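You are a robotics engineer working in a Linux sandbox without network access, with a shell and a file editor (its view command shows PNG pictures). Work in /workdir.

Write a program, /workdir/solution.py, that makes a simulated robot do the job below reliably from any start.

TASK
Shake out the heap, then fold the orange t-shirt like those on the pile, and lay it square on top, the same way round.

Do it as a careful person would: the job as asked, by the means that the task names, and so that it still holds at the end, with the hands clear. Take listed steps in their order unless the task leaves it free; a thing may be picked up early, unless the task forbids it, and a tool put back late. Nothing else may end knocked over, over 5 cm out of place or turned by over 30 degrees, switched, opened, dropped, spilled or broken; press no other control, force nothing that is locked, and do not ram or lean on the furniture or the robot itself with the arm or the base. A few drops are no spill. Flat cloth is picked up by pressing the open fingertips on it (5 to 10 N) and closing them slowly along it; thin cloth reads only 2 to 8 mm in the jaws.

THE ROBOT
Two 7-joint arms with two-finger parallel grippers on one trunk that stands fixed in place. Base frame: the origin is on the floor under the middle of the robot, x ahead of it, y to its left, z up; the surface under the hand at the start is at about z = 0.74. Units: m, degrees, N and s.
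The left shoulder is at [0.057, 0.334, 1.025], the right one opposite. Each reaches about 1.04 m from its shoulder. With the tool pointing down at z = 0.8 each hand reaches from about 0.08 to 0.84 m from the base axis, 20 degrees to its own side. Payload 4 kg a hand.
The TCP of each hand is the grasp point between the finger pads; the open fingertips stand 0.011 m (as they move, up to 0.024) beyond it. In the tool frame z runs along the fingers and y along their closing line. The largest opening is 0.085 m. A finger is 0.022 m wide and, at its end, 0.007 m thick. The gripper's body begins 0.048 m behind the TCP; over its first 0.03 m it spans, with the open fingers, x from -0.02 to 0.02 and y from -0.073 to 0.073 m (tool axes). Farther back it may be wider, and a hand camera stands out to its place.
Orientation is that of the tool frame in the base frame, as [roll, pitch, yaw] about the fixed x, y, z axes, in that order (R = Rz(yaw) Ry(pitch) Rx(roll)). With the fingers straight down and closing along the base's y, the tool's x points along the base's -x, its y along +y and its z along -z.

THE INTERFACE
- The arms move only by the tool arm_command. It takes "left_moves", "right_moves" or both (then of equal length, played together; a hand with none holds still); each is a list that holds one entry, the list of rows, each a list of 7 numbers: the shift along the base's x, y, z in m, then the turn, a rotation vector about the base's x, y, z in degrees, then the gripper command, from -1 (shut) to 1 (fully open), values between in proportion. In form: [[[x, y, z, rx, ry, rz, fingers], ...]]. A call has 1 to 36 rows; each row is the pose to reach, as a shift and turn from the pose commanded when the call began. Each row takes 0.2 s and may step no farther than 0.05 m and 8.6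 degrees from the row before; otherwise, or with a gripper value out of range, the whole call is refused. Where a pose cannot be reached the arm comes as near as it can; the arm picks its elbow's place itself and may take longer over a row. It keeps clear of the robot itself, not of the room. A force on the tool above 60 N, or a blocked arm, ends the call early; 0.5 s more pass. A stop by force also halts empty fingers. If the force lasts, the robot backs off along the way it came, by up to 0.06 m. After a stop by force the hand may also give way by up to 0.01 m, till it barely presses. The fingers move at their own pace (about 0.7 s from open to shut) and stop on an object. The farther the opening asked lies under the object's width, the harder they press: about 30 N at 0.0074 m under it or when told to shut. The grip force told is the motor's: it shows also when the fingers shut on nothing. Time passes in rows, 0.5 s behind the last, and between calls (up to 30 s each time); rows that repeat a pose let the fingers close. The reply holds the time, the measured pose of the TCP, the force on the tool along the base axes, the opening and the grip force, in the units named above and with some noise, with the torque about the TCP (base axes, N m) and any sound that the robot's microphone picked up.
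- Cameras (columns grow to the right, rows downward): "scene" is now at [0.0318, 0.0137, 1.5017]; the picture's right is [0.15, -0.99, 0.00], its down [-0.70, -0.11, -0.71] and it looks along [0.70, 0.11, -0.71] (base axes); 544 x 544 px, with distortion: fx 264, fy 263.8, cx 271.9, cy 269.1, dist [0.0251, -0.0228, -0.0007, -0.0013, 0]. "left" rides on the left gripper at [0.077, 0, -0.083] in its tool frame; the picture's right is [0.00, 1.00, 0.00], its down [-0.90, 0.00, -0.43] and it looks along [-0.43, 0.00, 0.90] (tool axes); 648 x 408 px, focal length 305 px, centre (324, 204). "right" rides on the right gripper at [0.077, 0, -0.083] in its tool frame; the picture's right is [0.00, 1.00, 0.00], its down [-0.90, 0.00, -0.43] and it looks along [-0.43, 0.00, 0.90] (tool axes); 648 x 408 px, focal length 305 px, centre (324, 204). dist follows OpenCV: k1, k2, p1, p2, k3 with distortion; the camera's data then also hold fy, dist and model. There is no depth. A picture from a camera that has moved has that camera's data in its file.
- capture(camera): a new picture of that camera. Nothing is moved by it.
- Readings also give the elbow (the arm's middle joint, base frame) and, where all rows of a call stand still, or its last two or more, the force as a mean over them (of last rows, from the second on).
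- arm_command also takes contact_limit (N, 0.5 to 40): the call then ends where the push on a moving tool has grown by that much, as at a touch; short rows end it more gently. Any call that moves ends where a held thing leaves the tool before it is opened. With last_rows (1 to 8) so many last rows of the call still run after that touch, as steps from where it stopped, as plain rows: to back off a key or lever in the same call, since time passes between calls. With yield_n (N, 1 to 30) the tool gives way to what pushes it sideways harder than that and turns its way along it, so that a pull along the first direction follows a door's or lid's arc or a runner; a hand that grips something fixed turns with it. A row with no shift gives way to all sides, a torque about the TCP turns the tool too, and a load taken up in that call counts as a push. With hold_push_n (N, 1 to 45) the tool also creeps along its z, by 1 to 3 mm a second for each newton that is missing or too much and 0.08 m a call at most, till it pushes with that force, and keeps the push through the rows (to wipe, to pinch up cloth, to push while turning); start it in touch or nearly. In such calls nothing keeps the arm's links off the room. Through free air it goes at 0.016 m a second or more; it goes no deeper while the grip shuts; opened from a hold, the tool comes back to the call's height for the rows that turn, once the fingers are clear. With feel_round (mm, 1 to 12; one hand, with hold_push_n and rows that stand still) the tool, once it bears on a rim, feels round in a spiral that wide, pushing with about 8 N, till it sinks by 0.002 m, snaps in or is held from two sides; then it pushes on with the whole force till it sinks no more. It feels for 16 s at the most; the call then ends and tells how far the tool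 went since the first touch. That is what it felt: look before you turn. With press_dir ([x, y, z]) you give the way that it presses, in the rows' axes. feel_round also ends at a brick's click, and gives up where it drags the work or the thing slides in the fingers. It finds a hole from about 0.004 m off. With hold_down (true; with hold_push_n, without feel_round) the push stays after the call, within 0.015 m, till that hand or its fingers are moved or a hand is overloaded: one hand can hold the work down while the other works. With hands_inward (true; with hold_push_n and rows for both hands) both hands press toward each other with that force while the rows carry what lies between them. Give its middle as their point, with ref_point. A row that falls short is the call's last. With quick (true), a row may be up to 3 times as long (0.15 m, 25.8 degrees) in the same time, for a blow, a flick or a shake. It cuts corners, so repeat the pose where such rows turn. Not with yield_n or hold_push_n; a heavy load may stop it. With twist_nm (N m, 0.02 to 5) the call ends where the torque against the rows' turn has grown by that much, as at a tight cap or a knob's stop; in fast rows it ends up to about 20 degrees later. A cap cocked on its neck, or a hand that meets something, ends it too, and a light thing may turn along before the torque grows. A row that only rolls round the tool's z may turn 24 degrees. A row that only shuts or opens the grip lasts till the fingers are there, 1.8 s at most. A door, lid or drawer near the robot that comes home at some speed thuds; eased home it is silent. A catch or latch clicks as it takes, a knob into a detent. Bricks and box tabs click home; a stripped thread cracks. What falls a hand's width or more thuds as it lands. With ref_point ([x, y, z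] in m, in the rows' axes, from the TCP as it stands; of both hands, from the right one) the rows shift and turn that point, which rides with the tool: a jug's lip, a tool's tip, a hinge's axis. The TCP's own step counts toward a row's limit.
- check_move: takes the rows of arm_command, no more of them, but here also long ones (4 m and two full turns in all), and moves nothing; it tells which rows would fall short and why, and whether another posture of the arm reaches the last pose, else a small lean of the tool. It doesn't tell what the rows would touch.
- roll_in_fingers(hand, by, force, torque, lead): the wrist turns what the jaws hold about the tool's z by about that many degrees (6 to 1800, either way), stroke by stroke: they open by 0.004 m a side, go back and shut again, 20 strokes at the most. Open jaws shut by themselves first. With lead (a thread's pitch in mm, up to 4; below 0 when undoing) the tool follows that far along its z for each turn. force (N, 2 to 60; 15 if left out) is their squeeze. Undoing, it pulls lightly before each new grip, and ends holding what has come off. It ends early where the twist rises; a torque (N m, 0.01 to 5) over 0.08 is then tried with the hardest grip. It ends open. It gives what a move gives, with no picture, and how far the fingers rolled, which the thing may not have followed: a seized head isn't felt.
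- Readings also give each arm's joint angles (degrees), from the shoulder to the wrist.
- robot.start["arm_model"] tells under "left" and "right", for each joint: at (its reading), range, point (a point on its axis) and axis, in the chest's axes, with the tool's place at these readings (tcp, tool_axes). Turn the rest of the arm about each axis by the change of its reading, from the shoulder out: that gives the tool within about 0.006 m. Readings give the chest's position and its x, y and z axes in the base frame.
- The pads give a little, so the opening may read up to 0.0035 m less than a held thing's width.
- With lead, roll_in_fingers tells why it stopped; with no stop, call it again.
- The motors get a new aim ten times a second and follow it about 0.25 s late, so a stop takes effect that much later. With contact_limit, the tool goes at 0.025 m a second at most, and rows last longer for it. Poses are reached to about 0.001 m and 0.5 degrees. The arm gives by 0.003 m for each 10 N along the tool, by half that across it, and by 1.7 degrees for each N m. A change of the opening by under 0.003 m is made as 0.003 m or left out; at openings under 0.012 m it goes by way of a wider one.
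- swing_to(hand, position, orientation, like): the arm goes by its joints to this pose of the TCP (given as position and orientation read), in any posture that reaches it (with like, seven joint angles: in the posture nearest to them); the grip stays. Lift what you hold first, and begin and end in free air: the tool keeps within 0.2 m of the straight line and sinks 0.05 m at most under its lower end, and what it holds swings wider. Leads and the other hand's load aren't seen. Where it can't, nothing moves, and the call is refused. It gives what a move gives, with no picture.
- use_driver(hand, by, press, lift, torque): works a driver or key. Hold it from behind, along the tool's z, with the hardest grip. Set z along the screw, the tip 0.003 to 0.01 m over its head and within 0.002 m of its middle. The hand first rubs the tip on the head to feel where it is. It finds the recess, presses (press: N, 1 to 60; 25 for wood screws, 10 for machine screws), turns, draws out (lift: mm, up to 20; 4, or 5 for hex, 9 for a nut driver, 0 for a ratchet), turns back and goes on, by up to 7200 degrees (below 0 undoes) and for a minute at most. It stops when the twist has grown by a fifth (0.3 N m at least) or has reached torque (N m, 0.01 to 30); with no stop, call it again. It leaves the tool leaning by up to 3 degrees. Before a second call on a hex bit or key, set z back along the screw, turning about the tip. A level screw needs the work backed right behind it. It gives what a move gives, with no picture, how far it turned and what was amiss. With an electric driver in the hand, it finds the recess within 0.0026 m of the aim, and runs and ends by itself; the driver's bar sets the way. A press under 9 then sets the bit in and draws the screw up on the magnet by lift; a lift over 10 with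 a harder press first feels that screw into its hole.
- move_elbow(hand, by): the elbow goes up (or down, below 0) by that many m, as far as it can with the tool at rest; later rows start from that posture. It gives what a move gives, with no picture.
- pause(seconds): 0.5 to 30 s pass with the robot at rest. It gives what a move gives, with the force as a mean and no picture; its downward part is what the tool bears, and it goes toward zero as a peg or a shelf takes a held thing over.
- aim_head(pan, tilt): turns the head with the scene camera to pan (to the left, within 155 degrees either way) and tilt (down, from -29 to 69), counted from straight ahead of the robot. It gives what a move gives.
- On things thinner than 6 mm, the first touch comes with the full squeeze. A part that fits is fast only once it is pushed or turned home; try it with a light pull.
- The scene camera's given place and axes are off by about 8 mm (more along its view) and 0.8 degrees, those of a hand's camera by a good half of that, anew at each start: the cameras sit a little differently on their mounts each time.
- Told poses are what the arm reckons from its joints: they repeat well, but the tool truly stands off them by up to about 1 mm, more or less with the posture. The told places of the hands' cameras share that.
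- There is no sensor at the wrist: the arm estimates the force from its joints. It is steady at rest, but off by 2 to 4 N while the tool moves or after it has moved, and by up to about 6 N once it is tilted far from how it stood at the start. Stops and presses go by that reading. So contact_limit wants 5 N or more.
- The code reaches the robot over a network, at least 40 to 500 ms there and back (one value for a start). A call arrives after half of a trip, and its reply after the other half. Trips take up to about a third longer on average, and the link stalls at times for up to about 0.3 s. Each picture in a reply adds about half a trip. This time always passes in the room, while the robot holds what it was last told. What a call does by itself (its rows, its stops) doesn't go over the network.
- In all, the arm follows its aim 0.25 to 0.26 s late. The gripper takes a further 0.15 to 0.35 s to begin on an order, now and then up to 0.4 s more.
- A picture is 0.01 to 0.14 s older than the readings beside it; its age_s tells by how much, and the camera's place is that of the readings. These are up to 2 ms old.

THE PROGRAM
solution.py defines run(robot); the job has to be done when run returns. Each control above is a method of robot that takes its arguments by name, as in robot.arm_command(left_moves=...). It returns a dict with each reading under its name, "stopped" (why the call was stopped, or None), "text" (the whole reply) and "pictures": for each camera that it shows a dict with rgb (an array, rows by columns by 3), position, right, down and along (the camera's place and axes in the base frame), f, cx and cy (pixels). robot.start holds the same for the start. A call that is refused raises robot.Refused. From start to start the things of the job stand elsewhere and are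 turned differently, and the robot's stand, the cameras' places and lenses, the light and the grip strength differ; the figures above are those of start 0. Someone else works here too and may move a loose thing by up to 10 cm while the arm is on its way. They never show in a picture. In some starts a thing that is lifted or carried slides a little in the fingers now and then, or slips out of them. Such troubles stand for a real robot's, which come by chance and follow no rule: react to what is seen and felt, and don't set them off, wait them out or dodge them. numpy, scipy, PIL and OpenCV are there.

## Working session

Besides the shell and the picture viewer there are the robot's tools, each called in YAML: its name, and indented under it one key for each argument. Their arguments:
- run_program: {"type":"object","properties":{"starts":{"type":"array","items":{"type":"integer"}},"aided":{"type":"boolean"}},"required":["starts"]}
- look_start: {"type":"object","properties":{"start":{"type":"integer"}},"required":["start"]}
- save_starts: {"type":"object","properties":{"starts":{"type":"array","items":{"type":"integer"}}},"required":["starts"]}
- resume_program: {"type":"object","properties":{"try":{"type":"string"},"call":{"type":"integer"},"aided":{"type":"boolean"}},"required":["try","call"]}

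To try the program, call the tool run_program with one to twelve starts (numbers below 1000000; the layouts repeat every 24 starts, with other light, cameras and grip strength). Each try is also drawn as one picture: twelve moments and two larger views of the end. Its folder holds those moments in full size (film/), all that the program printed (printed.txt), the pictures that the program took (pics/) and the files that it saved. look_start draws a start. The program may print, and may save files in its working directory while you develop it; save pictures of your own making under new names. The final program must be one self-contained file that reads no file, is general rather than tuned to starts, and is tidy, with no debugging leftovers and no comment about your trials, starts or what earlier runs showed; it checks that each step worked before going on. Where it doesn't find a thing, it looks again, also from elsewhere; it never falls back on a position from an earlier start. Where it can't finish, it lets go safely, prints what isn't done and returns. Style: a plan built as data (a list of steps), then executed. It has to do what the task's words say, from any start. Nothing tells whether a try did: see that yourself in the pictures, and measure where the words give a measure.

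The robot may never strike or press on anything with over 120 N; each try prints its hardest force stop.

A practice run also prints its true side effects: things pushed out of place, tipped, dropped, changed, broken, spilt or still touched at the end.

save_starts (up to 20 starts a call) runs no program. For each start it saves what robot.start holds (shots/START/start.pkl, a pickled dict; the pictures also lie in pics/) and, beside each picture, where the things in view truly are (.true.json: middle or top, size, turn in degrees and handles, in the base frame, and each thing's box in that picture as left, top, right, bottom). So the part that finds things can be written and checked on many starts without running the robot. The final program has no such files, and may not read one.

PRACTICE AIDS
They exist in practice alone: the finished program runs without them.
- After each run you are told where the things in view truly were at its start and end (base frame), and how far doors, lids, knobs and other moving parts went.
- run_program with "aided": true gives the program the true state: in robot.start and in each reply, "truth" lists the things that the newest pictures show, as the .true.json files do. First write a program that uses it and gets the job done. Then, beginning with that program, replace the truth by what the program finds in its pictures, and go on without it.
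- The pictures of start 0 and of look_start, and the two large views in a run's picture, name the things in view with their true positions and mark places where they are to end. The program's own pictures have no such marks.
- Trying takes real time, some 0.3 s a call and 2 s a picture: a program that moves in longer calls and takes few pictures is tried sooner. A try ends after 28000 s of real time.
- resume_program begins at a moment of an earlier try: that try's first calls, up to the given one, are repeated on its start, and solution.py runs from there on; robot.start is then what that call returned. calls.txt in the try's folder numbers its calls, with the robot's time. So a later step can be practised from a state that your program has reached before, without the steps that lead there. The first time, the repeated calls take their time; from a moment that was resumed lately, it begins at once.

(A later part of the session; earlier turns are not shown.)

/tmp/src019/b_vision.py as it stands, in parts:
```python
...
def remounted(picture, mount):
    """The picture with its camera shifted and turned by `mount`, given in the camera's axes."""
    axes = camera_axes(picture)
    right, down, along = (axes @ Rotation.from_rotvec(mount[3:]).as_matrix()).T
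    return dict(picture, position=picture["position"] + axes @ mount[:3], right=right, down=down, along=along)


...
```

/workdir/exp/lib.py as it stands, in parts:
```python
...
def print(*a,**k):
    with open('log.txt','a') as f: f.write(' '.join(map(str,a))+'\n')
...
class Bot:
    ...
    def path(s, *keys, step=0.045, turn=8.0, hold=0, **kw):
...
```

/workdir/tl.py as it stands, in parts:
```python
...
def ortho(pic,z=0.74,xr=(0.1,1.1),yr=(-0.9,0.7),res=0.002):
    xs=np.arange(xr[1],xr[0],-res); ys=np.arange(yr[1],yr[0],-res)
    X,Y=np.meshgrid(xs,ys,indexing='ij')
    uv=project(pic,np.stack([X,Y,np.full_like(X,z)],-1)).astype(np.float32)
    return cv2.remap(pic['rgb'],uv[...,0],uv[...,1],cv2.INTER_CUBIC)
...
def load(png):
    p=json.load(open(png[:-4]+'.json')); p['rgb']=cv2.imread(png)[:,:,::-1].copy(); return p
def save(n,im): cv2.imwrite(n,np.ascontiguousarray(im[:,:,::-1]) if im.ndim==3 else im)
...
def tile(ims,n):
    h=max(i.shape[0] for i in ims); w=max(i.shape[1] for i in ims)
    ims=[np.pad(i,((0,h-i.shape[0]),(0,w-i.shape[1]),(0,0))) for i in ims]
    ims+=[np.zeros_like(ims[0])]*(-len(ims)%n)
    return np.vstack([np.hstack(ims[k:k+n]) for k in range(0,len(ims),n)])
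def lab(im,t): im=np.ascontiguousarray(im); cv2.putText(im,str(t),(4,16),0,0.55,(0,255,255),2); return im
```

```bash
cd /workdir; cat src/f_steps.py; cat src/res.sh; cat lg.py; cat vw.py
```

```text
# -------------------------------------------------------------------- steps

def survey(job):
    """Find the pile and the table's edge, and learn how the cameras sit."""
    for hand in HANDS:
        job.arms.unwind(hand)
    for pan, tilt in ((0, 52), (25, 52), (-25, 52), (0, 38), (0, 65)):
        job.robot.aim_head(pan=pan, tilt=tilt)
        pile = find_pile(job.picture("scene"))
        if pile is not None:
            break
    require(pile is not None, "the pile is not in view")
    job.robot.aim_head(pan=heading([0.6, pile.centre[1] - 0.35]), tilt=52)
    job.mounts = {}
    pictures = [job.picture("scene")]
    for hand in HANDS:
        side = SIDE[hand]
        target = above([max(pile.centre[0] + 0.05, 0.58), pile.centre[1] - 0.2 + 0.06 * side], 0.02)
        for yaw, lean, distance in ((60 * side, 25, 0.42), (0, 0, 0.36), (0, 30, 0.46), (-70 * side, 30, 0.42)):
            job.go({hand: view_pose(hand, target, distance, yaw, lean)}, hold=1)
            pictures.append(job.picture(hand))
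        job.park([hand])
    job.mounts, matches = fit_mounts(pictures)
    picture = job.picture("scene")
    require(matches >= 100 and job.note_pile(picture), "the cameras' pictures do not agree")
    job.others = other_cloth(picture)
    job.front = find_front_edge(picture, job.pile)
    job.near = max(job.front + 0.055, 0.27)
    log("pile", job.pile.centre, heading(job.pile.up), job.pile.width, job.pile.length, "front", job.front, matches)


def take_from_pile(job):
    """Lift a shirt that did not come to lie well on the pile off it again, by its collar."""
    job.park(["right"])
    for pressed in (0.007, 0.004, 0.001):
        try:
            job.pinch({"left": pinch_pose("left", job.pile.at(0.07, 0), job.pile.left, 0.06, 0, PILE_HEIGHT + pressed)})
            break
        except Setback:
            job.go(job.shifted(["left"], [0, 0, 0.05], 0.06))
    require(job.holding(), "the shirt is not on the pile")
    job.over_pile, job.lays = False, []
    job.go(job.raised(["left"], 0.52))


def pick_up(job):
    """Get the shirt into one hand: the heap by its outermost tip, a laid shirt by the tip that hung free."""
    if job.holding():
        return
    pieces = job.pieces(0.006 if job.lays else 0.02, job.overview())
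    if job.over_pile and not (pieces and pieces[0].area > 0.02):
        take_from_pile(job)
        return
    require(pieces, "the shirt is not in view")
    shirt = pieces[0]
    tips = shirt.outline[job.is_clear(shirt.outline)]
    require(len(tips), "the shirt lies where it cannot be taken")
    if job.lays:
        layout, tip = Layout(shirt, job.up), tips[np.argmax(tips[:, 0])]
        hand = "left" if (tip - layout.centre) @ layout.up < 0 and tip[1] > job.middle - 0.22 else "right"
    else:
        offsets = tips - shirt.centre
        tip, hand = tips[np.argmax(np.linalg.norm(offsets, axis=1) + 0.3 * offsets[:, 1])], "left"
    job.park([OTHER[hand]])
    job.take_tip(hand, tip, unit(tip - shirt.centre))
    job.over_pile = False


def shake_out(job):
    """Shake the shirt in one hand, trail it over the table, take its far tip in the other and shake it in both."""
    hand = job.holding()[0]
    side, free = SIDE[hand], OTHER[hand]
    x = max(job.front + 0.26, 0.5)
    start, end = (job.middle - 0.075, job.middle + 0.365) if hand == "left" else (job.middle + 0.15, job.middle - 0.29)
    if job.arms.opening[free] < WIDE:
        job.go(job.shifted([free], [0, 0.03 * SIDE[free], 0.03], WIDE))
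        job.park([free])
    job.go(job.raised([hand], 0.2), {hand: grip_pose(above([x, start], 0.6), 30 * side)})
    job.shake([hand])
    job.arms.wait(0.8)
    job.go({hand: grip_pose(above([x, start + 0.72 * (end - start)], 0.28), 50 * side)},
           {hand: grip_pose(above([x, end], 0.24), 50 * side)}, step=0.035)
    tail = job.shirt(0.01)
    truth(job, "trail")
    offsets = tail.outline - [x, end]
    far = np.argmax(np.linalg.norm(offsets, axis=1) * (side * offsets[:, 1] < 0))
    require(-side * offsets[far, 1] > 0.19, "the shirt has not fallen open")
    job.take_tip(free, tail.outline[far], unit(offsets[far]))
    job.held_line()
    job.span, job.twists[hand] = min(job.span - 0.02, 0.44), 25 * side
    job.go(job.raised(HANDS, 0.12), job.line(job.lane(job.near + 0.26), 0.6, 0, BY_TIPS.splay))
    job.lay(BY_TIPS if job.lays else BY_TIPS._replace(collar=90), BY_TIPS.span)


def open_out(job):
    """Lift the shirt by the best edge that shows and lay it out again, until it lies flat on its back."""
    while True:
        layout = Layout(job.shirt(0.005, job.overview()), job.up)
        truth(job, "laid")
        log("layout", heading(layout.up), layout.shirt.area, layout.chest)
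        job.crease = layout.crease()
        if job.can_take(job.crease):
            return
        require(job.elapsed() < LAST_TRY, "the shirt did not come to lie flat")
        budget(job)
        for hold, grips in layout.holds():
            if job.can_take(grips) and job.lays[-5:] != [hold] * 5:
                log("tips", hold.collar, grips, np.linalg.norm(grips[0][0] - grips[1][0]))
                job.lift_and_lay(hold, grips)
                break
        else:
            note(job.arms, "== #0 retrail")
            pick_up(job)
            shake_out(job)


def fold_first_side(job):
    """Lift the shirt along one fold line and lay it on its front, with that side folded over the back."""
    job.lift_and_lay(BY_CREASE, job.crease, 0.035, 0.0)


def fold_second_side(job):
    """Take the far side by its hem corner and its sleeve, and turn it over the back."""
    shirt = job.shirt(0.006)
    truth(job, "fold1")
    origin, inward, misfit = shirt.side_line(shirt.centre, TOWARD_ROBOT, np.linspace(-0.17, 0.17, 35))
    out, left = -inward, across(-inward)
    corner, sleeve = shirt.outermost(out + 1.2 * left), shirt.outermost(out + 0.1 * left)
    edges = [shirt.edge(corner - 0.018 * left, out), shirt.edge(sleeve + 0.02 * left, out)]
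    reach = [(edge - origin) @ out for edge in edges]
    neck = shirt.neck(origin + FOLDED_WIDTH / 2 * out, -left)
    collar = (np.mean(neck, axis=0) - origin) @ out if neck else FOLDED_WIDTH / 2
    log("second", origin, heading(out), misfit, edges, reach, "collar", neck and collar, shirt.shows_print())
    seam = Layout(shirt, job.up).seam()
    log("   far seam", seam)
    require(misfit < 0.006 and abs(reach[0] - 0.279) < 0.022 and reach[1] > 0.31 and abs(collar - 0.105) < 0.017
            and seam and seam[2] < 0.01 and not shirt.shows_print(), "the first side is not folded as it should be")
    job.take_line([(edge - 0.008 * out, out) for edge in edges], 0.04)
    held = [job.arms.tips(hand)[:2] for hand in HANDS]
    flaps = [(tips - origin) @ out - width - 0.008 for tips, width in zip(held, (HEM_WIDTH, FOLDED_WIDTH))]
    job.turn_over([tips - 2 * flap * out for tips, flap in zip(held, flaps)], flaps, out, 0.012)
    job.set_down(-out)


def fold_in_half(job):
    """Draw the folded strip toward the pile by its hem, and turn the hem over onto the shoulders."""
    shirt = job.shirt(0.008)
    truth(job, "fold2")
    strip = fit_box(shirt, job.up)
    up = job.up = strip.up
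    log("strip", strip.centre, heading(up), strip.width, strip.length, np.abs(strip.outside(shirt.outline)).mean(), strip.outside(shirt.outline).max())
    require(abs(strip.width - HEM_WIDTH) < 0.025 and strip.length > 0.42, "the sides are not folded as they should be", Tangle)
    sides = shirt.sides(strip.at(0.04 - strip.length / 2, 0), strip.left)
    inside = max(np.linalg.norm(sides[0] - sides[1]) / 2 - 0.016, 0.08)
    hem = [shirt.edge(sides.mean(axis=0) - inside * SIDE[h] * strip.left, -up) for h in HANDS]
    lengths = [(shirt.edge(place, up) - place) @ up for place in hem]
    job.take_line([(place + 0.006 * up, up) for place in hem], 0.036, 0.001, 15)
    pull = max(min(job.pile_edge + 0.07, 0.16) - max(job.arms.tips(h)[1] for h in HANDS), 0)
    job.go(*[job.shifted(HANDS, [*(-part * pull * up), height]) for part, height in ((0.3, 0.1), (1, 0.18))], step=0.025)
    shirt = job.shirt(0.008)
    truth(job, "pulled")
    shoulders = [shirt.edge(place, up) @ up for place in hem]
    fold = np.mean(shoulders) - FOLDED_LENGTH + 0.018
    flaps = [length - 0.024 - (shoulder - fold) for length, shoulder in zip(lengths, shoulders)]
    chest = shirt.sides(hem[0] + (fold + 0.17 - hem[0] @ up) * up, strip.left).mean(axis=0)
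    aside = np.clip((chest - np.mean(hem, axis=0)) @ strip.left, -0.015, 0.015) * strip.left
    log("half", lengths, shoulders, fold, flaps, "hem", np.linalg.norm(sides[0] - sides[1]), aside)
    job.turn_over([place + aside + (fold + flap - place @ up) * up for place, flap in zip(hem, flaps)], flaps, -up, 0.018, 15)
    job.set_down(up, 0.024)


def stack(job):
    """Lift the folded shirt by its fold and lay it on the pile, front up."""
    shirt = job.shirt(0.012, job.overview(0.0))
    truth(job, "fold3")
    packet = fit_box(shirt, job.up)
    log("packet", packet.centre, heading(packet.up), packet.width, packet.length, packet.outside(shirt.outline).max(), "pile", job.pile.centre, heading(job.pile.up), job.pile.width, job.pile.length)
    require(abs(packet.width - FOLDED_WIDTH) < 0.03 and abs(packet.length - FOLDED_LENGTH) < 0.035,
            "the folded shirt is not the size of those on the pile", Tangle)
    fold = [shirt.edge(packet.at(0, -0.08 * SIDE[h]), -packet.up) for h in HANDS]
    job.take_line([(place + 0.013 * packet.up, packet.up) for place in fold], 0.046, 0.002, 15)
    hang = packet.length - 0.03
    job.carry(np.array([job.pile.centre[0], job.pile_edge - 0.1]), PILE_HEIGHT + hang + 0.06, heading(job.pile.up), 15)

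    def at(along, height):
        return job.line(job.pile.at(0.04 - FOLDED_LENGTH / 2 + along, 0), PILE_HEIGHT + height, heading(job.pile.up), 15)

    job.over_pile = True
    for _ in range(3):
        job.go(at(hang + 0.015, hang + 0.045), hold=3)
        if not job.note_pile(job.picture("scene"), 0.015):
            break
        log("pile moved", job.pile.centre)
    job.go(at(hang + 0.01, hang + 0.025), at(0.5 * hang, 0.62 * hang), at(0.1 * hang, 0.05), at(0, 0.02), step=0.025)
    job.set_down(-job.pile.up, 0.025)


def inspect(job):
    """See that the shirt lies square on the pile, front up and with nothing sticking out."""
    pile, picture = job.pile, job.look("left", job.pile.at(0.04, 0), 0.42)
    truth(job, "close4")
    job.park(["left"])
    tops = [p for p in patches(top_view(picture, PILE_HEIGHT + 0.012), least=0.02, sever=0.006) if pile.outside(p.centre) < 0]
    require(tops and tops[0].shows_print(), "the shirt does not lie front up on the pile", Tangle)
    outline, box = tops[0].outline, fit_box(tops[0], pile.up)
    chest = np.median(tops[0].print_points(), axis=0)
    log("inspect", box.width, box.length, box.outside(outline).max(), pile.outside(outline).max(), (chest - box.centre) @ box.up, (chest - box.centre) @ box.left)
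    require(abs(box.width - FOLDED_WIDTH) < 0.024 and abs(box.length - FOLDED_LENGTH) < 0.024
            and box.outside(outline).max() < 0.017 and pile.outside(outline).max() < 0.03
            and np.linalg.norm(chest - box.at(-0.02, 0)) < 0.026, "the shirt does not lie neatly on the pile", Tangle)


# Each step with the one to go back to after a setback; after a tangle that is always pick_up.
PLAN = [
    (survey, survey),
    (pick_up, pick_up),
    (shake_out, pick_up),
    (open_out, open_out),
    (fold_first_side, open_out),
    (fold_second_side, open_out),
    (fold_in_half, fold_in_half),
    (stack, stack),
    (inspect, inspect),
]
MOST_SETBACKS = 16
LAST_FRESH_START, LAST_TRY = 750, 1200


def run(robot):
    job = Job(Spy(robot))
    steps = [step for step, _ in PLAN]
    index, trouble = 0, None
    index, job = resumed(robot, steps, job)
    for _ in range(MOST_SETBACKS):
        try:
            if trouble and not (isinstance(trouble, Tangle) and len(job.holding()) == 1):
                job.release()
            while index < len(steps):
                note(job.arms, f"== #{job.robot.n} " + steps[index].__name__); budget(job, index)
                steps[index](job)
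                save_job(job)
                index += 1
            note(job.arms, f"end #{job.robot.n}")
            return
        except (Setback, robot.Refused) as error:
            note(job.arms, f"SETBACK #{job.robot.n} {error}")
            afresh, trouble = isinstance(error, Tangle) or str(error) == str(trouble), error
            if job.elapsed() > (LAST_FRESH_START if steps[index] is inspect else LAST_TRY):
                break
            index = min(index, steps.index(pick_up if afresh else PLAN[index][1]))
    with suppress(Setback, robot.Refused):
        job.release()
    print(f"Not done: {', '.join(step.__name__.replace('_', ' ') for step in steps[index:])} ({trouble}).")
#!/bin/bash
# res.sh run step "python statements using job"
cd /workdir/src; python - "$1" "$2" "$3" <<'Q'
import sys
d=open(f'/workdir/runs/{sys.argv[1]}/job.pkl','rb').read()
open('t9.py','w').write(f'RESUME=({d!r},{sys.argv[2]!r},{sys.argv[3]!r}); CAP=(1e9,1e9)\n')
Q
./mk.sh t9.py
import sys,glob,re
for d in sorted(glob.glob('/workdir/runs/'+sys.argv[1]),key=lambda d:int(re.search(r'start(\d+)',d).group(1))):
    out=[]
    for l in open(d+'/log.txt'):
        l=l.rstrip(); m=re.match(r'\[ *\d+s clk ([\d.]+)\] (.*?) l:',l)
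        if m:
            t=m.group(2)
            if t.startswith('=='): out.append(f"{t.split()[2]}@{float(m.group(1)):.0f}{t.split()[1]}")
            elif t.startswith('SETBACK'): out.append('!!'+t[8:70])
            elif t.startswith('stretch'): out.append('s'+t[8:]+('*' if 'stopped' in l else ''))
            elif t.startswith('end'): out.append(f'END@{m.group(1)}')
        elif l.startswith('layout'): w=l.split(); out.append(f"[{float(w[1]):.0f}° a{float(w[2]):.3f}{'' if w[3]=='None' else ' P'}]")
        elif l.startswith('tips'): out.append({'0':'HEM','-90':'SIDE','180':'TOP'}.get(l.split()[1],'?')+l.split()[-1][1:4])
        elif l.startswith(('   seam','inspect')): out.append(re.sub(r'\s+',' ',l.strip()))
        elif l.startswith(('OUT','Trace')) or 'Error' in l: out.append(l)
    print(d.split('/')[-1],' '.join(out[2:]))
"""vw.py run_glob tags [mode] [cols]: tiles of the scene pictures at tagged moments; tag:r = raw crop"""
import sys,re,glob,pickle,os; sys.path.insert(0,'/workdir')
from tl import *
for f in 'a_motion b_vision'.split(): exec(open(f'/workdir/src/{f}.py').read())
runs=[d for g in sys.argv[1].split(',') for d in sorted(glob.glob('/workdir/runs/'+g),key=lambda d:int(re.search(r'start(\d+)',d).group(1)))]
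tags=sys.argv[2].split(','); cols=int(sys.argv[3]); res=float(sys.argv[4]) if len(sys.argv)>4 else 0.002
ims=[]
for d in runs:
    J=pickle.load(open(d+'/job.pkl','rb')); L=open(d+'/log.txt').read().split('\n'); files=sorted(glob.glob(d+'/pics/*_scene.png'))
    for i,l in enumerate(L):
        m=re.search(r'\] #(\d+) pic(\d+) (\w+)',l)
        if not m: continue
        for t in tags:
            if t.split(':')[0]!=m.group(3): continue
            allp=sorted(f for f in glob.glob(d+'/pics/*.png') if not os.path.basename(f).startswith('000'))
            f=allp[int(m.group(2))-1+(not glob.glob(d+'/pics/000*'))]; p=load(f); cam=f[:-4].split('_')[-1]; p=remounted(p,J['mounts'][cam])
            T=eval(L[i+1][6:]) if L[i+1].startswith('    T') else {}
            if t.endswith(':r'):
                c=project(p,T.get('centre',T.get('neck',[0.55,J['middle'],0.9]))) if 0 else project(p,np.mean(T['own_corners'],0) if T else [0.55,J['middle'],0.95])
                x,y=np.clip(np.int32(c)-110,0,544-220); im=cv2.resize(p['rgb'][y:y+220,x:x+220],None,fx=0.0027/res,fy=0.0027/res,interpolation=cv2.INTER_CUBIC)
            else:
                if t.endswith(':p'): c=J['pile']['centre']; xr=(c[0]-.2,c[0]+.2); yr=(c[1]-.2,c[1]+.2); z=0.79; r=res*0.4/0.6
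                else: xr=(J["near"]-0.06,J["near"]+0.54); yr=(J['middle']-.33,J['middle']+.33); z=0.745; r=res
                im=ortho(p,z,xr,yr,r)
                for k,q in enumerate(T.get('own_corners',[])+([T['neck']] if T else [])):
                    cv2.circle(im,(int((yr[1]-q[1])/r),int((xr[1]-q[0])/r)),3,[(0,255,0),(0,255,0),(0,120,255),(0,120,255),(255,255,255)][k],-1)
            ims.append(lab(im,f"{d.split('start')[1]} {m.group(3)} #{m.group(1)} {T.get('lies_open','')}"))
save('/workdir/view/a.png',tile(ims,cols))
```

```bash
cd /workdir; cat tl.py; cat ld.py; ls runs | tail -15; ls runs/020_*start28*/ ; ls runs/020_*start28*/pics | head -30
```

```text
import numpy as np, cv2, json, pickle
def project(pic, P):
    P=np.asarray(P,float); d=P-np.asarray(pic['position'])
    z=d@np.asarray(pic['along']); x=d@np.asarray(pic['right'])/z; y=d@np.asarray(pic['down'])/z
    k=pic.get('dist')
    if k is not None:
        r2=x*x+y*y; g=1+k[0]*r2+k[1]*r2*r2+k[4]*r2**3
        x,y=x*g+2*k[2]*x*y+k[3]*(r2+2*x*x), y*g+k[2]*(r2+2*y*y)+2*k[3]*x*y
        z=np.where(r2>2.5,-1,z)
    u=pic['cx']+pic['f']*x; v=pic['cy']+pic.get('fy',pic['f'])*y
    return np.stack([np.where(z>0,u,-1e3),np.where(z>0,v,-1e3)],-1)
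def ortho(pic,z=0.74,xr=(0.1,1.1),yr=(-0.9,0.7),res=0.002):
    xs=np.arange(xr[1],xr[0],-res); ys=np.arange(yr[1],yr[0],-res)
    X,Y=np.meshgrid(xs,ys,indexing='ij')
    uv=project(pic,np.stack([X,Y,np.full_like(X,z)],-1)).astype(np.float32)
    return cv2.remap(pic['rgb'],uv[...,0],uv[...,1],cv2.INTER_CUBIC)
def grid(im,xr=(0.1,1.1),yr=(-0.9,0.7),res=0.002):
    im=im.copy()
    for x in np.arange(np.ceil(xr[0]*10)/10,xr[1],0.1):
        r=int(round((xr[1]-x)/res)); cv2.putText(im,f'{x:.1f}',(0,r),0,0.4,(255,255,0),1)
        for y in np.arange(np.ceil(yr[0]*10)/10,yr[1],0.1):
            c=int(round((yr[1]-y)/res)); cv2.drawMarker(im,(c,r),(255,255,0),cv2.MARKER_CROSS,5)
    for y in np.arange(np.ceil(yr[0]*10)/10,yr[1],0.1):
        c=int(round((yr[1]-y)/res)); cv2.putText(im,f'{y:.1f}',(c-10,12),0,0.4,(255,255,0),1)
    return im
def load(png):
    p=json.load(open(png[:-4]+'.json')); p['rgb']=cv2.imread(png)[:,:,::-1].copy(); return p
def save(n,im): cv2.imwrite(n,np.ascontiguousarray(im[:,:,::-1]) if im.ndim==3 else im)
import glob
def pics(run,cam='scene'): return sorted(glob.glob(f'/workdir/runs/{run}/pics/*_{cam}.png'))
def tile(ims,n):
    h=max(i.shape[0] for i in ims); w=max(i.shape[1] for i in ims)
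    ims=[np.pad(i,((0,h-i.shape[0]),(0,w-i.shape[1]),(0,0))) for i in ims]
    ims+=[np.zeros_like(ims[0])]*(-len(ims)%n)
    return np.vstack([np.hstack(ims[k:k+n]) for k in range(0,len(ims),n)])
def lab(im,t): im=np.ascontiguousarray(im); cv2.putText(im,str(t),(4,16),0,0.55,(0,255,255),2); return im
"""offline loader: shirts(runglob, tag) yields (name, job-like, picture, truth)"""
import sys,re,glob,pickle,os; sys.path.insert(0,'/workdir')
from tl import *
for f in 'a_motion b_vision c_find'.split(): exec(open(f'/workdir/src/{f}.py').read())
def moments(globs,tags):
    runs=[d for g in globs.split(',') for d in sorted(glob.glob('/workdir/runs/'+g),key=lambda d:int(re.search(r'start(\d+)',d).group(1)))]
    for d in runs:
        if not os.path.exists(d+'/job.pkl'): continue
        J=pickle.load(open(d+'/job.pkl','rb')); L=open(d+'/log.txt').read().split('\n')
        allp=sorted(f for f in glob.glob(d+'/pics/*.png') if not os.path.basename(f).startswith('000'))
        for i,l in enumerate(L):
            m=re.search(r'\] #(\d+) pic(\d+) (\w+)',l)
            if m and m.group(3) in tags.split(','):
                f=allp[int(m.group(2))-1+(not glob.glob(d+'/pics/000*'))]; cam=f[:-4].split('_')[-1]
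                p=dict(remounted(load(f),J['mounts'][cam]),camera=cam)
                T=eval(L[i+1][6:]) if L[i+1].startswith('    T') else {}
                yield f"{d.split('/')[-1].replace('_start','.')}#{m.group(1)}",J,p,T
def shirt_in(J,p,h=0.004):
    b=J['pile']; pile=Box(b['centre'],b['up'],b['width'],b['length'])
    return [q for q in patches(top_view(p,h),without=pile,least=0.002) if abs(q.centre[1]-J['middle'])<0.5][0]
def draw(name,J,p,T,pts=(),r=0.002,lines=()):
    xr=(J['near']-0.06,J['near']+0.58); yr=(J['middle']-.33,J['middle']+.33); im=ortho(p,0.744,xr,yr,r)
    px=lambda q:(int((yr[1]-q[1])/r),int((xr[1]-q[0])/r))
    if T: cv2.circle(im,px(T['neck']),2,(255,255,255),-1)
    for l in lines: cv2.polylines(im,[np.int32([px(q) for q in l])],False,(0,255,255),1)
    for k,q in enumerate(pts): cv2.circle(im,px(q),3,[(0,255,0),(0,120,255),(255,255,0),(255,0,255),(0,0,0)][k%5],-1)
    return lab(im,name)
019_start6
019_start7
019_start9
020_start24
020_start26
020_start28
020_start29
020_start32
020_start37
020_start38
020_start40
020_start42
020_start44
020_start45
020_start46
calls.txt
film
film.png
job.pkl
log.txt
pics
printed.txt
solution.py
text.txt
000_left.json
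000_left.png
000_right.json
000_right.png
000_scene.json
000_scene.png
006_scene.json
006_scene.png
008_scene.json
008_scene.png
010_left.json
010_left.png
013_left.json
013_left.png
015_left.json
015_left.png
018_left.json
018_left.png
023_right.json
023_right.png
026_right.json
026_right.png
028_right.json
028_right.png
031_right.json
031_right.png
033_scene.json
033_scene.png
034_scene.json
034_scene.png
```

```bash
cd /workdir; cat > /tmp/b1.py <<'E'
exec(open('/workdir/ld.py').read())
ims=[]
for d in sorted(glob.glob('/workdir/runs/020_*')):
    J=pickle.load(open(d+'/job.pkl','rb')); f=sorted(glob.glob(d+'/pics/*_scene.png'))[3]
    p=dict(remounted(load(f),J['mounts']['scene']),camera='scene')
    xr=(0.15,1.05); yr=(J['middle']-.5,J['middle']+.7); r=0.003
    im=ortho(p,0.745,xr,yr,r); px=lambda q:(int((yr[1]-q[1])/r),int((xr[1]-q[0])/r))
    for q in J['others'][::3]: cv2.circle(im,px(q),1,(0,255,0),-1)
    for s in(1,-1): cv2.circle(im,px([J['near']+0.37,J['middle']+0.285*s]),3,(255,0,255),-1)
    ims.append(lab(im,d[-7:]))
save('/workdir/view/a.png',tile(ims,4))
E
python /tmp/b1.py
```

```text
(no output)
```

View /workdir/view/a.png

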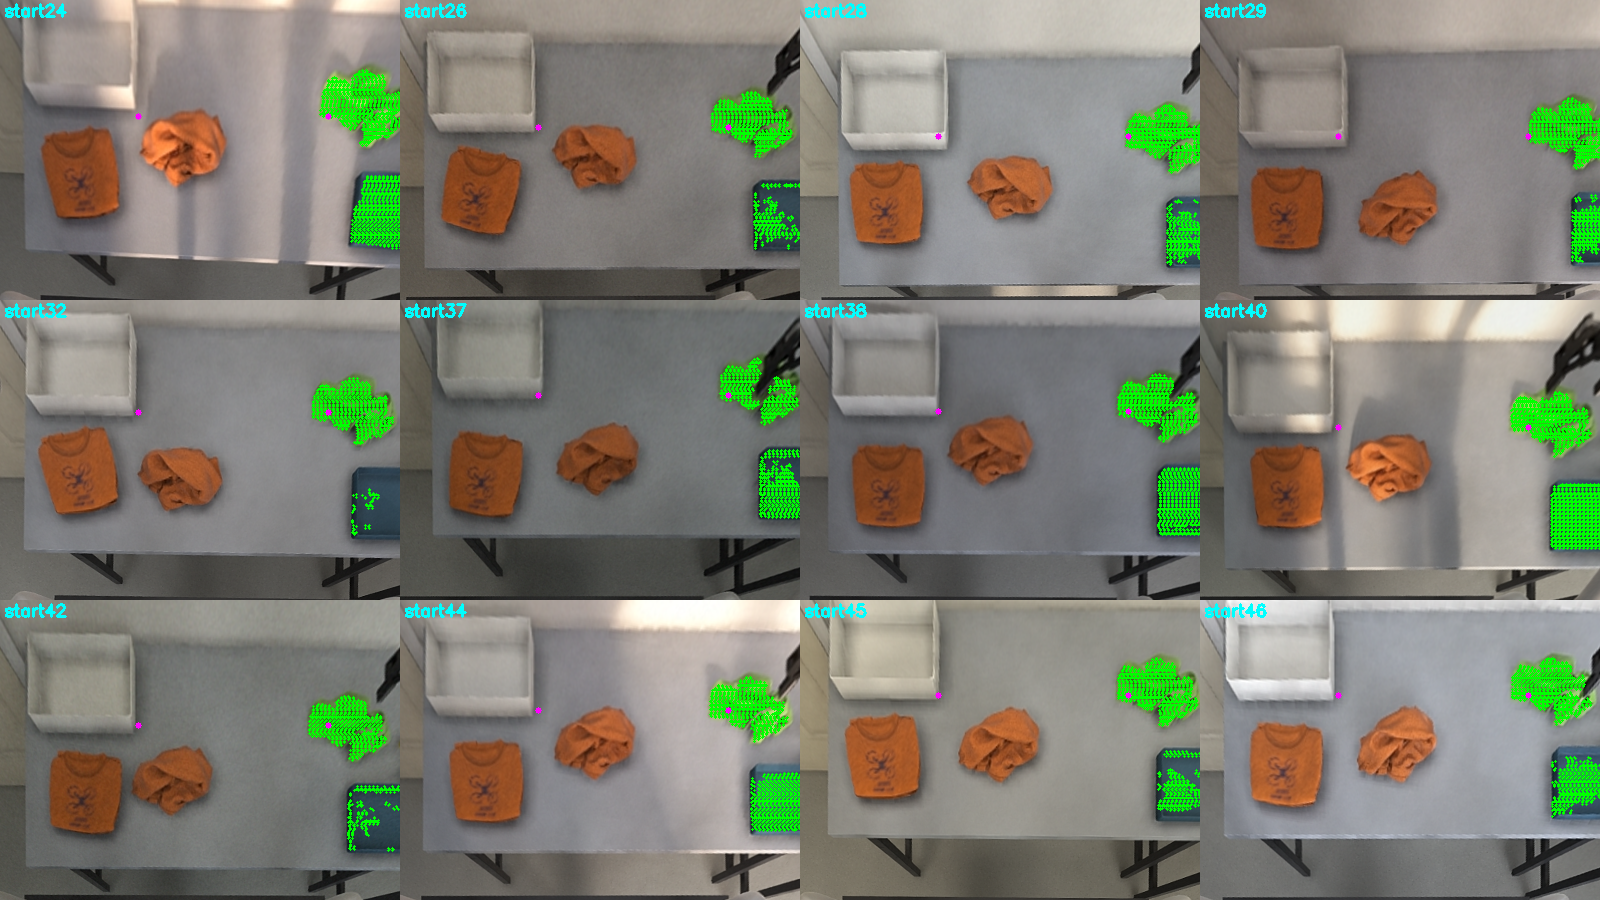

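```bash
cd /workdir; cat > /tmp/b2.py <<'E'
exec(open('/workdir/ld.py').read())
seen={}
for d in sorted(glob.glob('/workdir/runs/01[6-9]_*')+glob.glob('/workdir/runs/020_*')):
    if not os.path.exists(d+'/job.pkl'): continue
    s=int(d.split('start')[1]); J=pickle.load(open(d+'/job.pkl','rb'))
    if J.get('others') is None: continue
    T=json.load(open(glob.glob(f'/workdir/shots/{s%24}/pics/*scene.true.json')[0]))
    o=J['others']; o=o[(o[:,1]<J['middle'])&(o[:,0]>J['front']+0.03)&(o[:,0]<J['front']+0.55)]
    things=T if isinstance(T,list) else T.get('things')
    b=[t for t in things if 'basket' in t['name']][0]
    seen[s%24]=(s,J['front'],J['middle'],o[:,1].max()-J['middle'],b)
for k,v in sorted(seen.items()):
    b=v[4]; print(k,v[0],np.round(v[1:4],3),{q:b[q] for q in b if q not in('name','box')})
E
python /tmp/b2.py
```

```text
Traceback (most recent call last):
  File "/tmp/b2.py", line 10, in <module>
    b=[t for t in things if 'basket' in t['name']][0]
      ~~~~~~~~~~~~~~~~~~~~~~~~~~~~~~~~~~~~~~~~~~~~^^^
IndexError: list index out of range
```

```bash
cd /workdir; cat shots/0/pics/*scene.true.json | head -c 2500; ls shots; cat runs/020_start28/printed.txt | head -50
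```

```text
{"time_s": 0.0, "things": [{"name": "orange t-shirt", "centre": [0.6, 0.022, 0.772], "corners": [[0.503, 0.059, 0.742], [0.541, -0.066, 0.773], [0.681, -0.061, 0.754], [0.612, 0.155, 0.746]], "top_z": 0.826, "own_corners": [[0.638, -0.027, 0.742], [0.6, 0.039, 0.741], [0.622, 0.132, 0.747], [0.67, 0.05, 0.753]], "lies_open": 0.19, "neck": [0.625, 0.141, 0.744], "box": [250, 284, 324, 331]}, {"name": "folded orange t-shirt", "centre": [0.508, 0.322, 0.771], "size": [0.215, 0.244, 0.021], "yaw": -79.0, "tilt": 0, "foot_top_z": [0.761, 0.781], "box": [160, 284, 230, 345]}, {"name": "folded orange t-shirt", "centre": [0.519, 0.335, 0.75], "size": [0.215, 0.244, 0.021], "yaw": -81.0, "tilt": 0, "foot_top_z": [0.738, 0.762], "box": [159, 330, 220, 347]}]}0
1
10
11
12
13
14
15
16
17
18
19
2
20
21
22
23
3
4
5
6
7
8
9
```

```bash
cd /workdir; cat > /tmp/b2.py <<'E'
exec(open('/workdir/ld.py').read())
seen={}
for d in sorted(glob.glob('/workdir/runs/01[6-9]_*')+glob.glob('/workdir/runs/020_*')):
    if not os.path.exists(d+'/job.pkl'): continue
    s=int(d.split('start')[1]); J=pickle.load(open(d+'/job.pkl','rb'))
    if J.get('others') is None: continue
    fs=sorted(glob.glob(d+'/pics/*_scene.png'))
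    if len(fs)<4: continue
    p=dict(remounted(load(fs[3]),J['mounts']['scene']),camera='scene')
    o=J['others']; o=o[(o[:,1]<J['middle'])&(o[:,0]>J['front']+0.03)&(o[:,0]<J['front']+0.55)]
    seen[s%24]=(s,J['front'],J['middle'],o[:,1].max()-J['middle'],J,p)
ims=[]
for k,v in sorted(seen.items()):
    print(k,v[0],np.round(v[1:4],3)); J,p=v[4:]
    xr=(J['front']+.3,J['front']+.6); yr=(J['middle']-.36,J['middle']+.42); r=0.002
    im=ortho(p,0.80,xr,yr,r); px=lambda q:(int((yr[1]-q[1])/r),int((xr[1]-q[0])/r))
    for y in (0.22,0.26,0.3,-.22,-.26): cv2.circle(im,px([J['near']+0.37,J['middle']+y]),2,(255,0,255),-1)
    ims.append(lab(im,f"{v[0]} {v[2]:.3f} {v[3]:.3f}"))
save('/workdir/view/a.png',tile(ims,4))
E
python /tmp/b2.py
```

```text
0 24 [ 0.276 -0.121 -0.263]
1 1 [ 0.24  -0.25  -0.254]
2 26 [ 0.244 -0.217 -0.239]
3 3 [ 0.196 -0.117 -0.247]
4 28 [ 0.196 -0.181 -0.279]
5 29 [ 0.202 -0.085 -0.291]
6 6 [ 0.29  -0.114 -0.242]
7 7 [ 0.292 -0.242 -0.27 ]
8 32 [ 0.288 -0.071 -0.241]
9 9 [ 0.242 -0.11  -0.25 ]
10 10 [ 0.34  -0.163 -0.253]
11 11 [ 0.292 -0.106 -0.262]
12 12 [ 0.238 -0.137 -0.271]
13 37 [ 0.34  -0.244 -0.26 ]
14 38 [ 0.29  -0.209 -0.255]
15 15 [ 0.198 -0.193 -0.203]
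16 40 [ 0.244 -0.274 -0.234]
17 17 [ 0.342 -0.219 -0.245]
18 42 [ 0.248 -0.172 -0.228]
19 19 [ 0.294 -0.227 -0.281]
20 44 [ 0.292 -0.174 -0.23 ]
21 45 [ 0.338 -0.11  -0.254]
22 46 [ 0.338 -0.174 -0.238]
23 23 [ 0.196 -0.22  -0.244]
```

View /workdir/view/a.png

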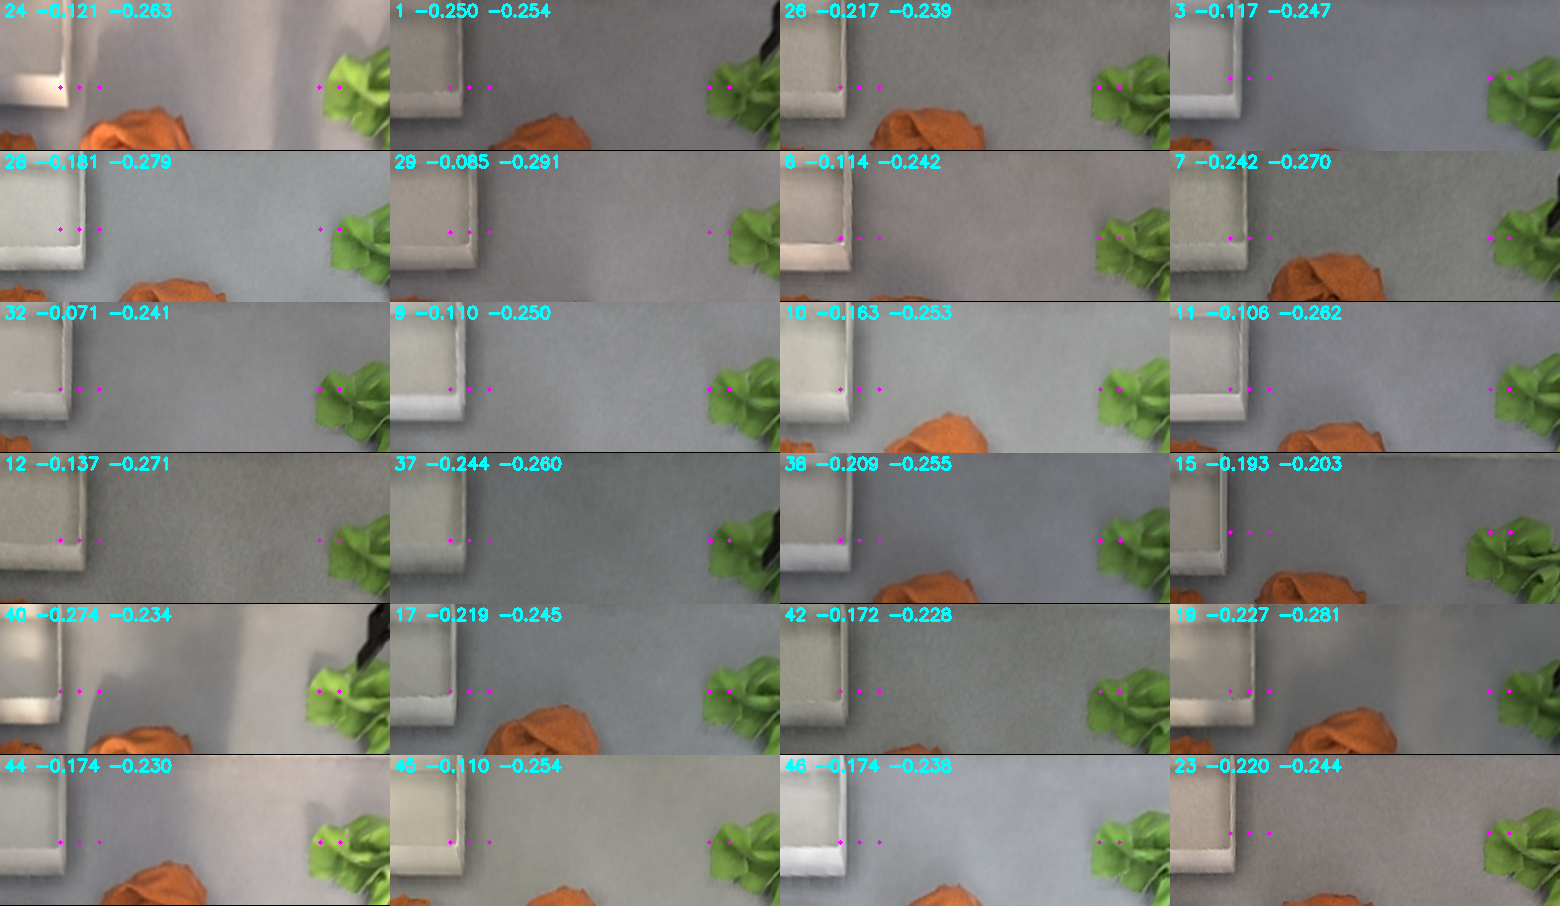

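```bash
cd /workdir; cp -r src /tmp/src020; grep -l "close4" runs/01[6-9]_*/log.txt | while read f; do n=$(grep -c close4 $f); if [ $n -ge 1 ] && grep -q "SETBACK.*pile" $f; then echo $f; grep -A8 "SETBACK.*pile" $f | cut -c1-200 | head -14; fi; done | head -80
```

```text
(no output)
```

```bash
cd /workdir; cat /tmp/g1.py; python lg.py '020_*'
```

```text
import sys,glob,re,numpy as np
rows=[]
for d in sorted(glob.glob('/workdir/runs/01[6-9]_*')+glob.glob('/workdir/runs/020_*')):
    L=open(d+'/log.txt').read().split('\n')
    for a,b in zip(L,L[1:]):
        if '] down ' in a and '] closed ' in b:
            A=re.findall(r'([lr]):(\[.*?\]) F(\[.*?\]) g([\d.]+)',a); B=re.findall(r'([lr]):(\[.*?\]) F(\[.*?\]) g([\d.]+)',b)
            for x,y in zip(A,B):
                p=eval(x[1])
                if 0.03<float(x[3])<0.05 and p[2]<0.79:
                    sh=np.array([0.057,0.334 if x[0]=='l' else -0.334])
                    rows.append((np.linalg.norm(p[:2]-sh),eval(x[2])[2],eval(y[2])[2],float(y[3]),d.split('/')[-1],x[0],p))
R=np.array([r[:4] for r in rows]); print(len(R))
for lo in np.arange(0.2,0.85,0.07):
    m=(R[:,0]>=lo)&(R[:,0]<lo+0.07)
    if m.any(): print(f'reach {lo:.2f} n{m.sum()} Fdown',np.percentile(R[m,1],[5,50,95]).round(1),'Fclosed',np.percentile(R[m,2],[5,50,95]).round(1),'miss',(R[m,3]<0.0006).sum())
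for r in rows:
    if r[3]<0.002: print(r)
020_start24 shake_out@72#32 s0.458 open_out@124#50 [102° a0.131] TOP.31 s0.355 [168° a0.163 P] HEM.28 !!#65 the fingers did not get hold of the cloth open_out@180#70 [168° a0.162 P] HEM.28 !!#73 the fingers did not get hold of the cloth pick_up@200#78 shake_out@209#84 s0.459 open_out@258#102 [-36° a0.111] TOP.48 !!#105 the fingers did not get hold of the cloth pick_up@280#110 shake_out@289#116 s0.461 open_out@338#134 [-36° a0.097] TOP.49 [-24° a0.062] TOP.45 s0.459 [-150° a0.076] retrail@404#0 s0.460 [-48° a0.107] retrail@463#0 s0.460 [180° a0.134] OUT OF TIME
020_start26 shake_out@66#32 s0.458 open_out@115#50 [108° a0.136] HEM.32 s0.329 [0° a0.164 P] SIDE.40 s0.423 [-78° a0.166] SIDE.39 s0.416 [-84° a0.169 P] seam 0.0020 0.4748 0.1846 0.1711 0.1414 fold_first_side@215#88 s0.429 fold_second_side@245#99 fold_in_half@263#106 stack@287#115 inspect@317#126 inspect 0.2189 0.2416 0.0129 0.0204 -0.0201 0.0067 END@321.4
020_start28 shake_out@68#32 s0.386* open_out@122#51 [90° a0.102] retrail@122#0 s0.460 [-54° a0.110] TOP.50 [180° a0.129] HEM.30 s0.305* [0° a0.156] SIDE.35 s0.386 [-72° a0.151 P] TOP.45 [180° a0.134] HEM.32 s0.331 [6° a0.169 P] SIDE.39 !!#139 the fingers did not get hold of the cloth open_out@358#144 [6° a0.166 P] SIDE.38 s0.404 [-72° a0.167] SIDE.40 s0.424 [-90° a0.169 P] seam 0.0009 0.4786 0.1834 0.1704 0.1488 fold_first_side@420#169 s0.432 fold_second_side@448#180 fold_in_half@467#187 stack@490#196 inspect@516#206 inspect 0.2135 0.2415 0.0066 0.0180 -0.0320 0.0065 END@521.8
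020_start29 shake_out@69#33 s0.430* open_out@122#51 [96° a0.112] retrail@122#0 s0.447* [-36° a0.100] TOP.50 [-174° a0.139] HEM.32 s0.330 [0° a0.172] SIDE.38 !!#102 the fingers did not get hold of the cloth open_out@255#107 [6° a0.170] SIDE.37 s0.401 [-78° a0.163 P] seam 0.0018 0.4694 0.1841 0.1711 0.1581 fold_first_side@287#120 s0.427 fold_second_side@316#131 !!#132 the first side is not folded as it should be open_out@320#135 [-90° a0.150] SIDE.39 s0.422 [-78° a0.177 P] seam 0.0091 0.4833 0.1551 0.1549 0.1438 fold_first_side@352#149 s0.437 fold_second_side@381#160 !!#161 the first side is not folded as it should be pick_up@385#164 shake_out@394#170 s0.459 open_out@439#188 [-48° a0.101] TOP.49 !!#192 the cloth slipped out of the fingers pick_up@449#192 shake_out@449#192 s0.460 open_out@497#212 [174° a0.130] HEM.32 !!#215 the fingers did not get hold of the cloth open_out@518#220 [174° a0.128] HEM.31 !!#223 the fingers did not get hold of the cloth pick_up@538#228 OUT OF TIME
020_start32 shake_out@66#32 s0.458 open_out@117#50 [102° a0.114] HEM.27 s0.295* [0° a0.126 P] SIDE.37 s0.404 [-84° a0.169] SIDE.39 s0.424 [-84° a0.160 P] seam 0.0011 0.4697 0.1903 0.1782 0.1426 fold_first_side@210#87 s0.435 fold_second_side@238#98 fold_in_half@255#105 stack@277#114 inspect@302#124 inspect 0.2120 0.2436 0.0100 0.0184 -0.0225 0.0046 END@304.9
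020_start37 shake_out@75#32 s0.454 open_out@131#50 [102° a0.113] retrail@131#0 s0.459 [-132° a0.072] HEM.26 s0.328 [36° a0.064] TOP.40 s0.445 [-168° a0.109] HEM.30 s0.328 [-12° a0.163] SIDE.38 s0.410 [-78° a0.166 P] seam 0.0033 0.4652 0.1862 0.1847 0.1526 fold_first_side@341#125 s0.421 fold_second_side@374#136 fold_in_half@394#143 stack@419#152 inspect@448#162 inspect 0.2171 0.2478 0.0115 0.0209 -0.0197 -0.0077 END@453.6
020_start38 shake_out@79#32 s0.457 open_out@134#50 [72° a0.065] retrail@134#0 s0.459 [174° a0.127] HEM.31 s0.329 [0° a0.168] SIDE.34 s0.373 [-72° a0.175 P] seam 0.0017 0.4750 0.1755 0.1692 0.1490 SIDE.39 s0.421 [-84° a0.166] SIDE.39 s0.415 [-84° a0.167 P] seam 0.0045 0.4859 0.1610 0.1492 0.1437 fold_first_side@352#125 s0.425 fold_second_side@386#136 fold_in_half@406#143 stack@431#152 inspect@459#162 inspect 0.2079 0.2448 0.0084 0.0192 -0.0246 0.0044 END@464.3
020_start40 shake_out@71#32 s0.458 open_out@125#50 [114° a0.102] HEM.28 s0.302* [0° a0.149] SIDE.35 s0.381 [-78° a0.159 P] retrail@196#0 s0.461 [-48° a0.107] TOP.48 [180° a0.127] HEM.31 s0.331 [-6° a0.172] SIDE.36 s0.386 [-72° a0.178 P] seam 0.0023 0.4726 0.1787 0.1759 0.1521 SIDE.39 s0.417 [-84° a0.166] SIDE.39 s0.420 [-84° a0.163 P] seam 0.0048 0.4799 0.1574 0.1485 0.1439 fold_first_side@424#160 s0.427 fold_second_side@455#171 !!#172 the first side is not folded as it should be open_out@459#175 [-90° a0.142] SIDE.38 s0.403 [-78° a0.165 P] seam 0.0159 0.4741 0.1299 0.1314 0.1355 SIDE.38 s0.411 [-84° a0.162] OUT OF TIME
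020_start42 shake_out@72#32 s0.416* open_out@127#50 [96° a0.110] HEM.23 s0.311 [0° a0.139 P] SIDE.33 s0.361 [-84° a0.151] TOP.46 [180° a0.123] HEM.31 s0.329 [0° a0.147] SIDE.33 s0.365 [-84° a0.156 P] seam 0.0062 0.4219 0.1582 0.1564 0.1442 SIDE.33 s0.362 [-84° a0.142] SIDE.36 s0.390 [-78° a0.162 P] seam 0.0103 0.4657 0.1523 0.1472 0.1370 fold_first_side@371#136 s0.422 fold_second_side@402#147 fold_in_half@420#154 stack@444#163 inspect@474#174 inspect 0.2085 0.2478 0.0112 0.0249 -0.0162 0.0108 END@479.3
020_start44 shake_out@70#32 s0.260* open_out@118#50 [150° a0.065] HEM.31 s0.330 [6° a0.115] retrail@150#0 s0.460 [174° a0.124] HEM.30 s0.312* [6° a0.150 P] SIDE.36 s0.388 [-78° a0.149] SIDE.33 s0.355 [-84° a0.143 P] TOP.39 s0.409* [-174° a0.133] HEM.31 s0.327 [6° a0.155 P] SIDE.34 s0.355* [-72° a0.162] SIDE.34 s0.353* [-72° a0.149 P] seam 0.0031 0.4727 0.1787 0.1668 0.1390 fold_first_side@441#174 s0.433 fold_second_side@471#185 fold_in_half@489#192 stack@513#201 inspect@540#211 inspect 0.2182 0.2413 0.0127 0.0181 -0.0129 0.0014 END@544.6
020_start45 shake_out@74#33 s0.442* open_out@128#51 [72° a0.081] retrail@128#0 s0.463 [180° a0.128] HEM.31 s0.332 [-6° a0.173] SIDE.36 s0.393 [-72° a0.179 P] seam 0.0022 0.4826 0.1688 0.1690 0.1536 SIDE.39 s0.427 [-84° a0.172] SIDE.39 s0.426 [-84° a0.171 P] seam 0.0041 0.4773 0.1919 0.1744 0.1461 fold_first_side@318#125 s0.437 fold_second_side@348#136 fold_in_half@366#143 stack@390#152 inspect@416#162 inspect 0.2080 0.2385 0.0097 0.0154 -0.0295 0.0007 END@420.9
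020_start46 shake_out@76#32 s0.439* open_out@133#50 [96° a0.110] HEM.22 s0.234* [0° a0.134 P] SIDE.38 s0.408 [-78° a0.154] SIDE.38 s0.414 [-78° a0.163 P] seam 0.0045 0.4686 0.1753 0.1735 0.1432 fold_first_side@244#87 s0.429 fold_second_side@278#98 fold_in_half@298#105 stack@323#114 inspect@352#124 inspect 0.2152 0.2407 0.0102 0.0159 -0.0248 -0.0061 END@356.8
```

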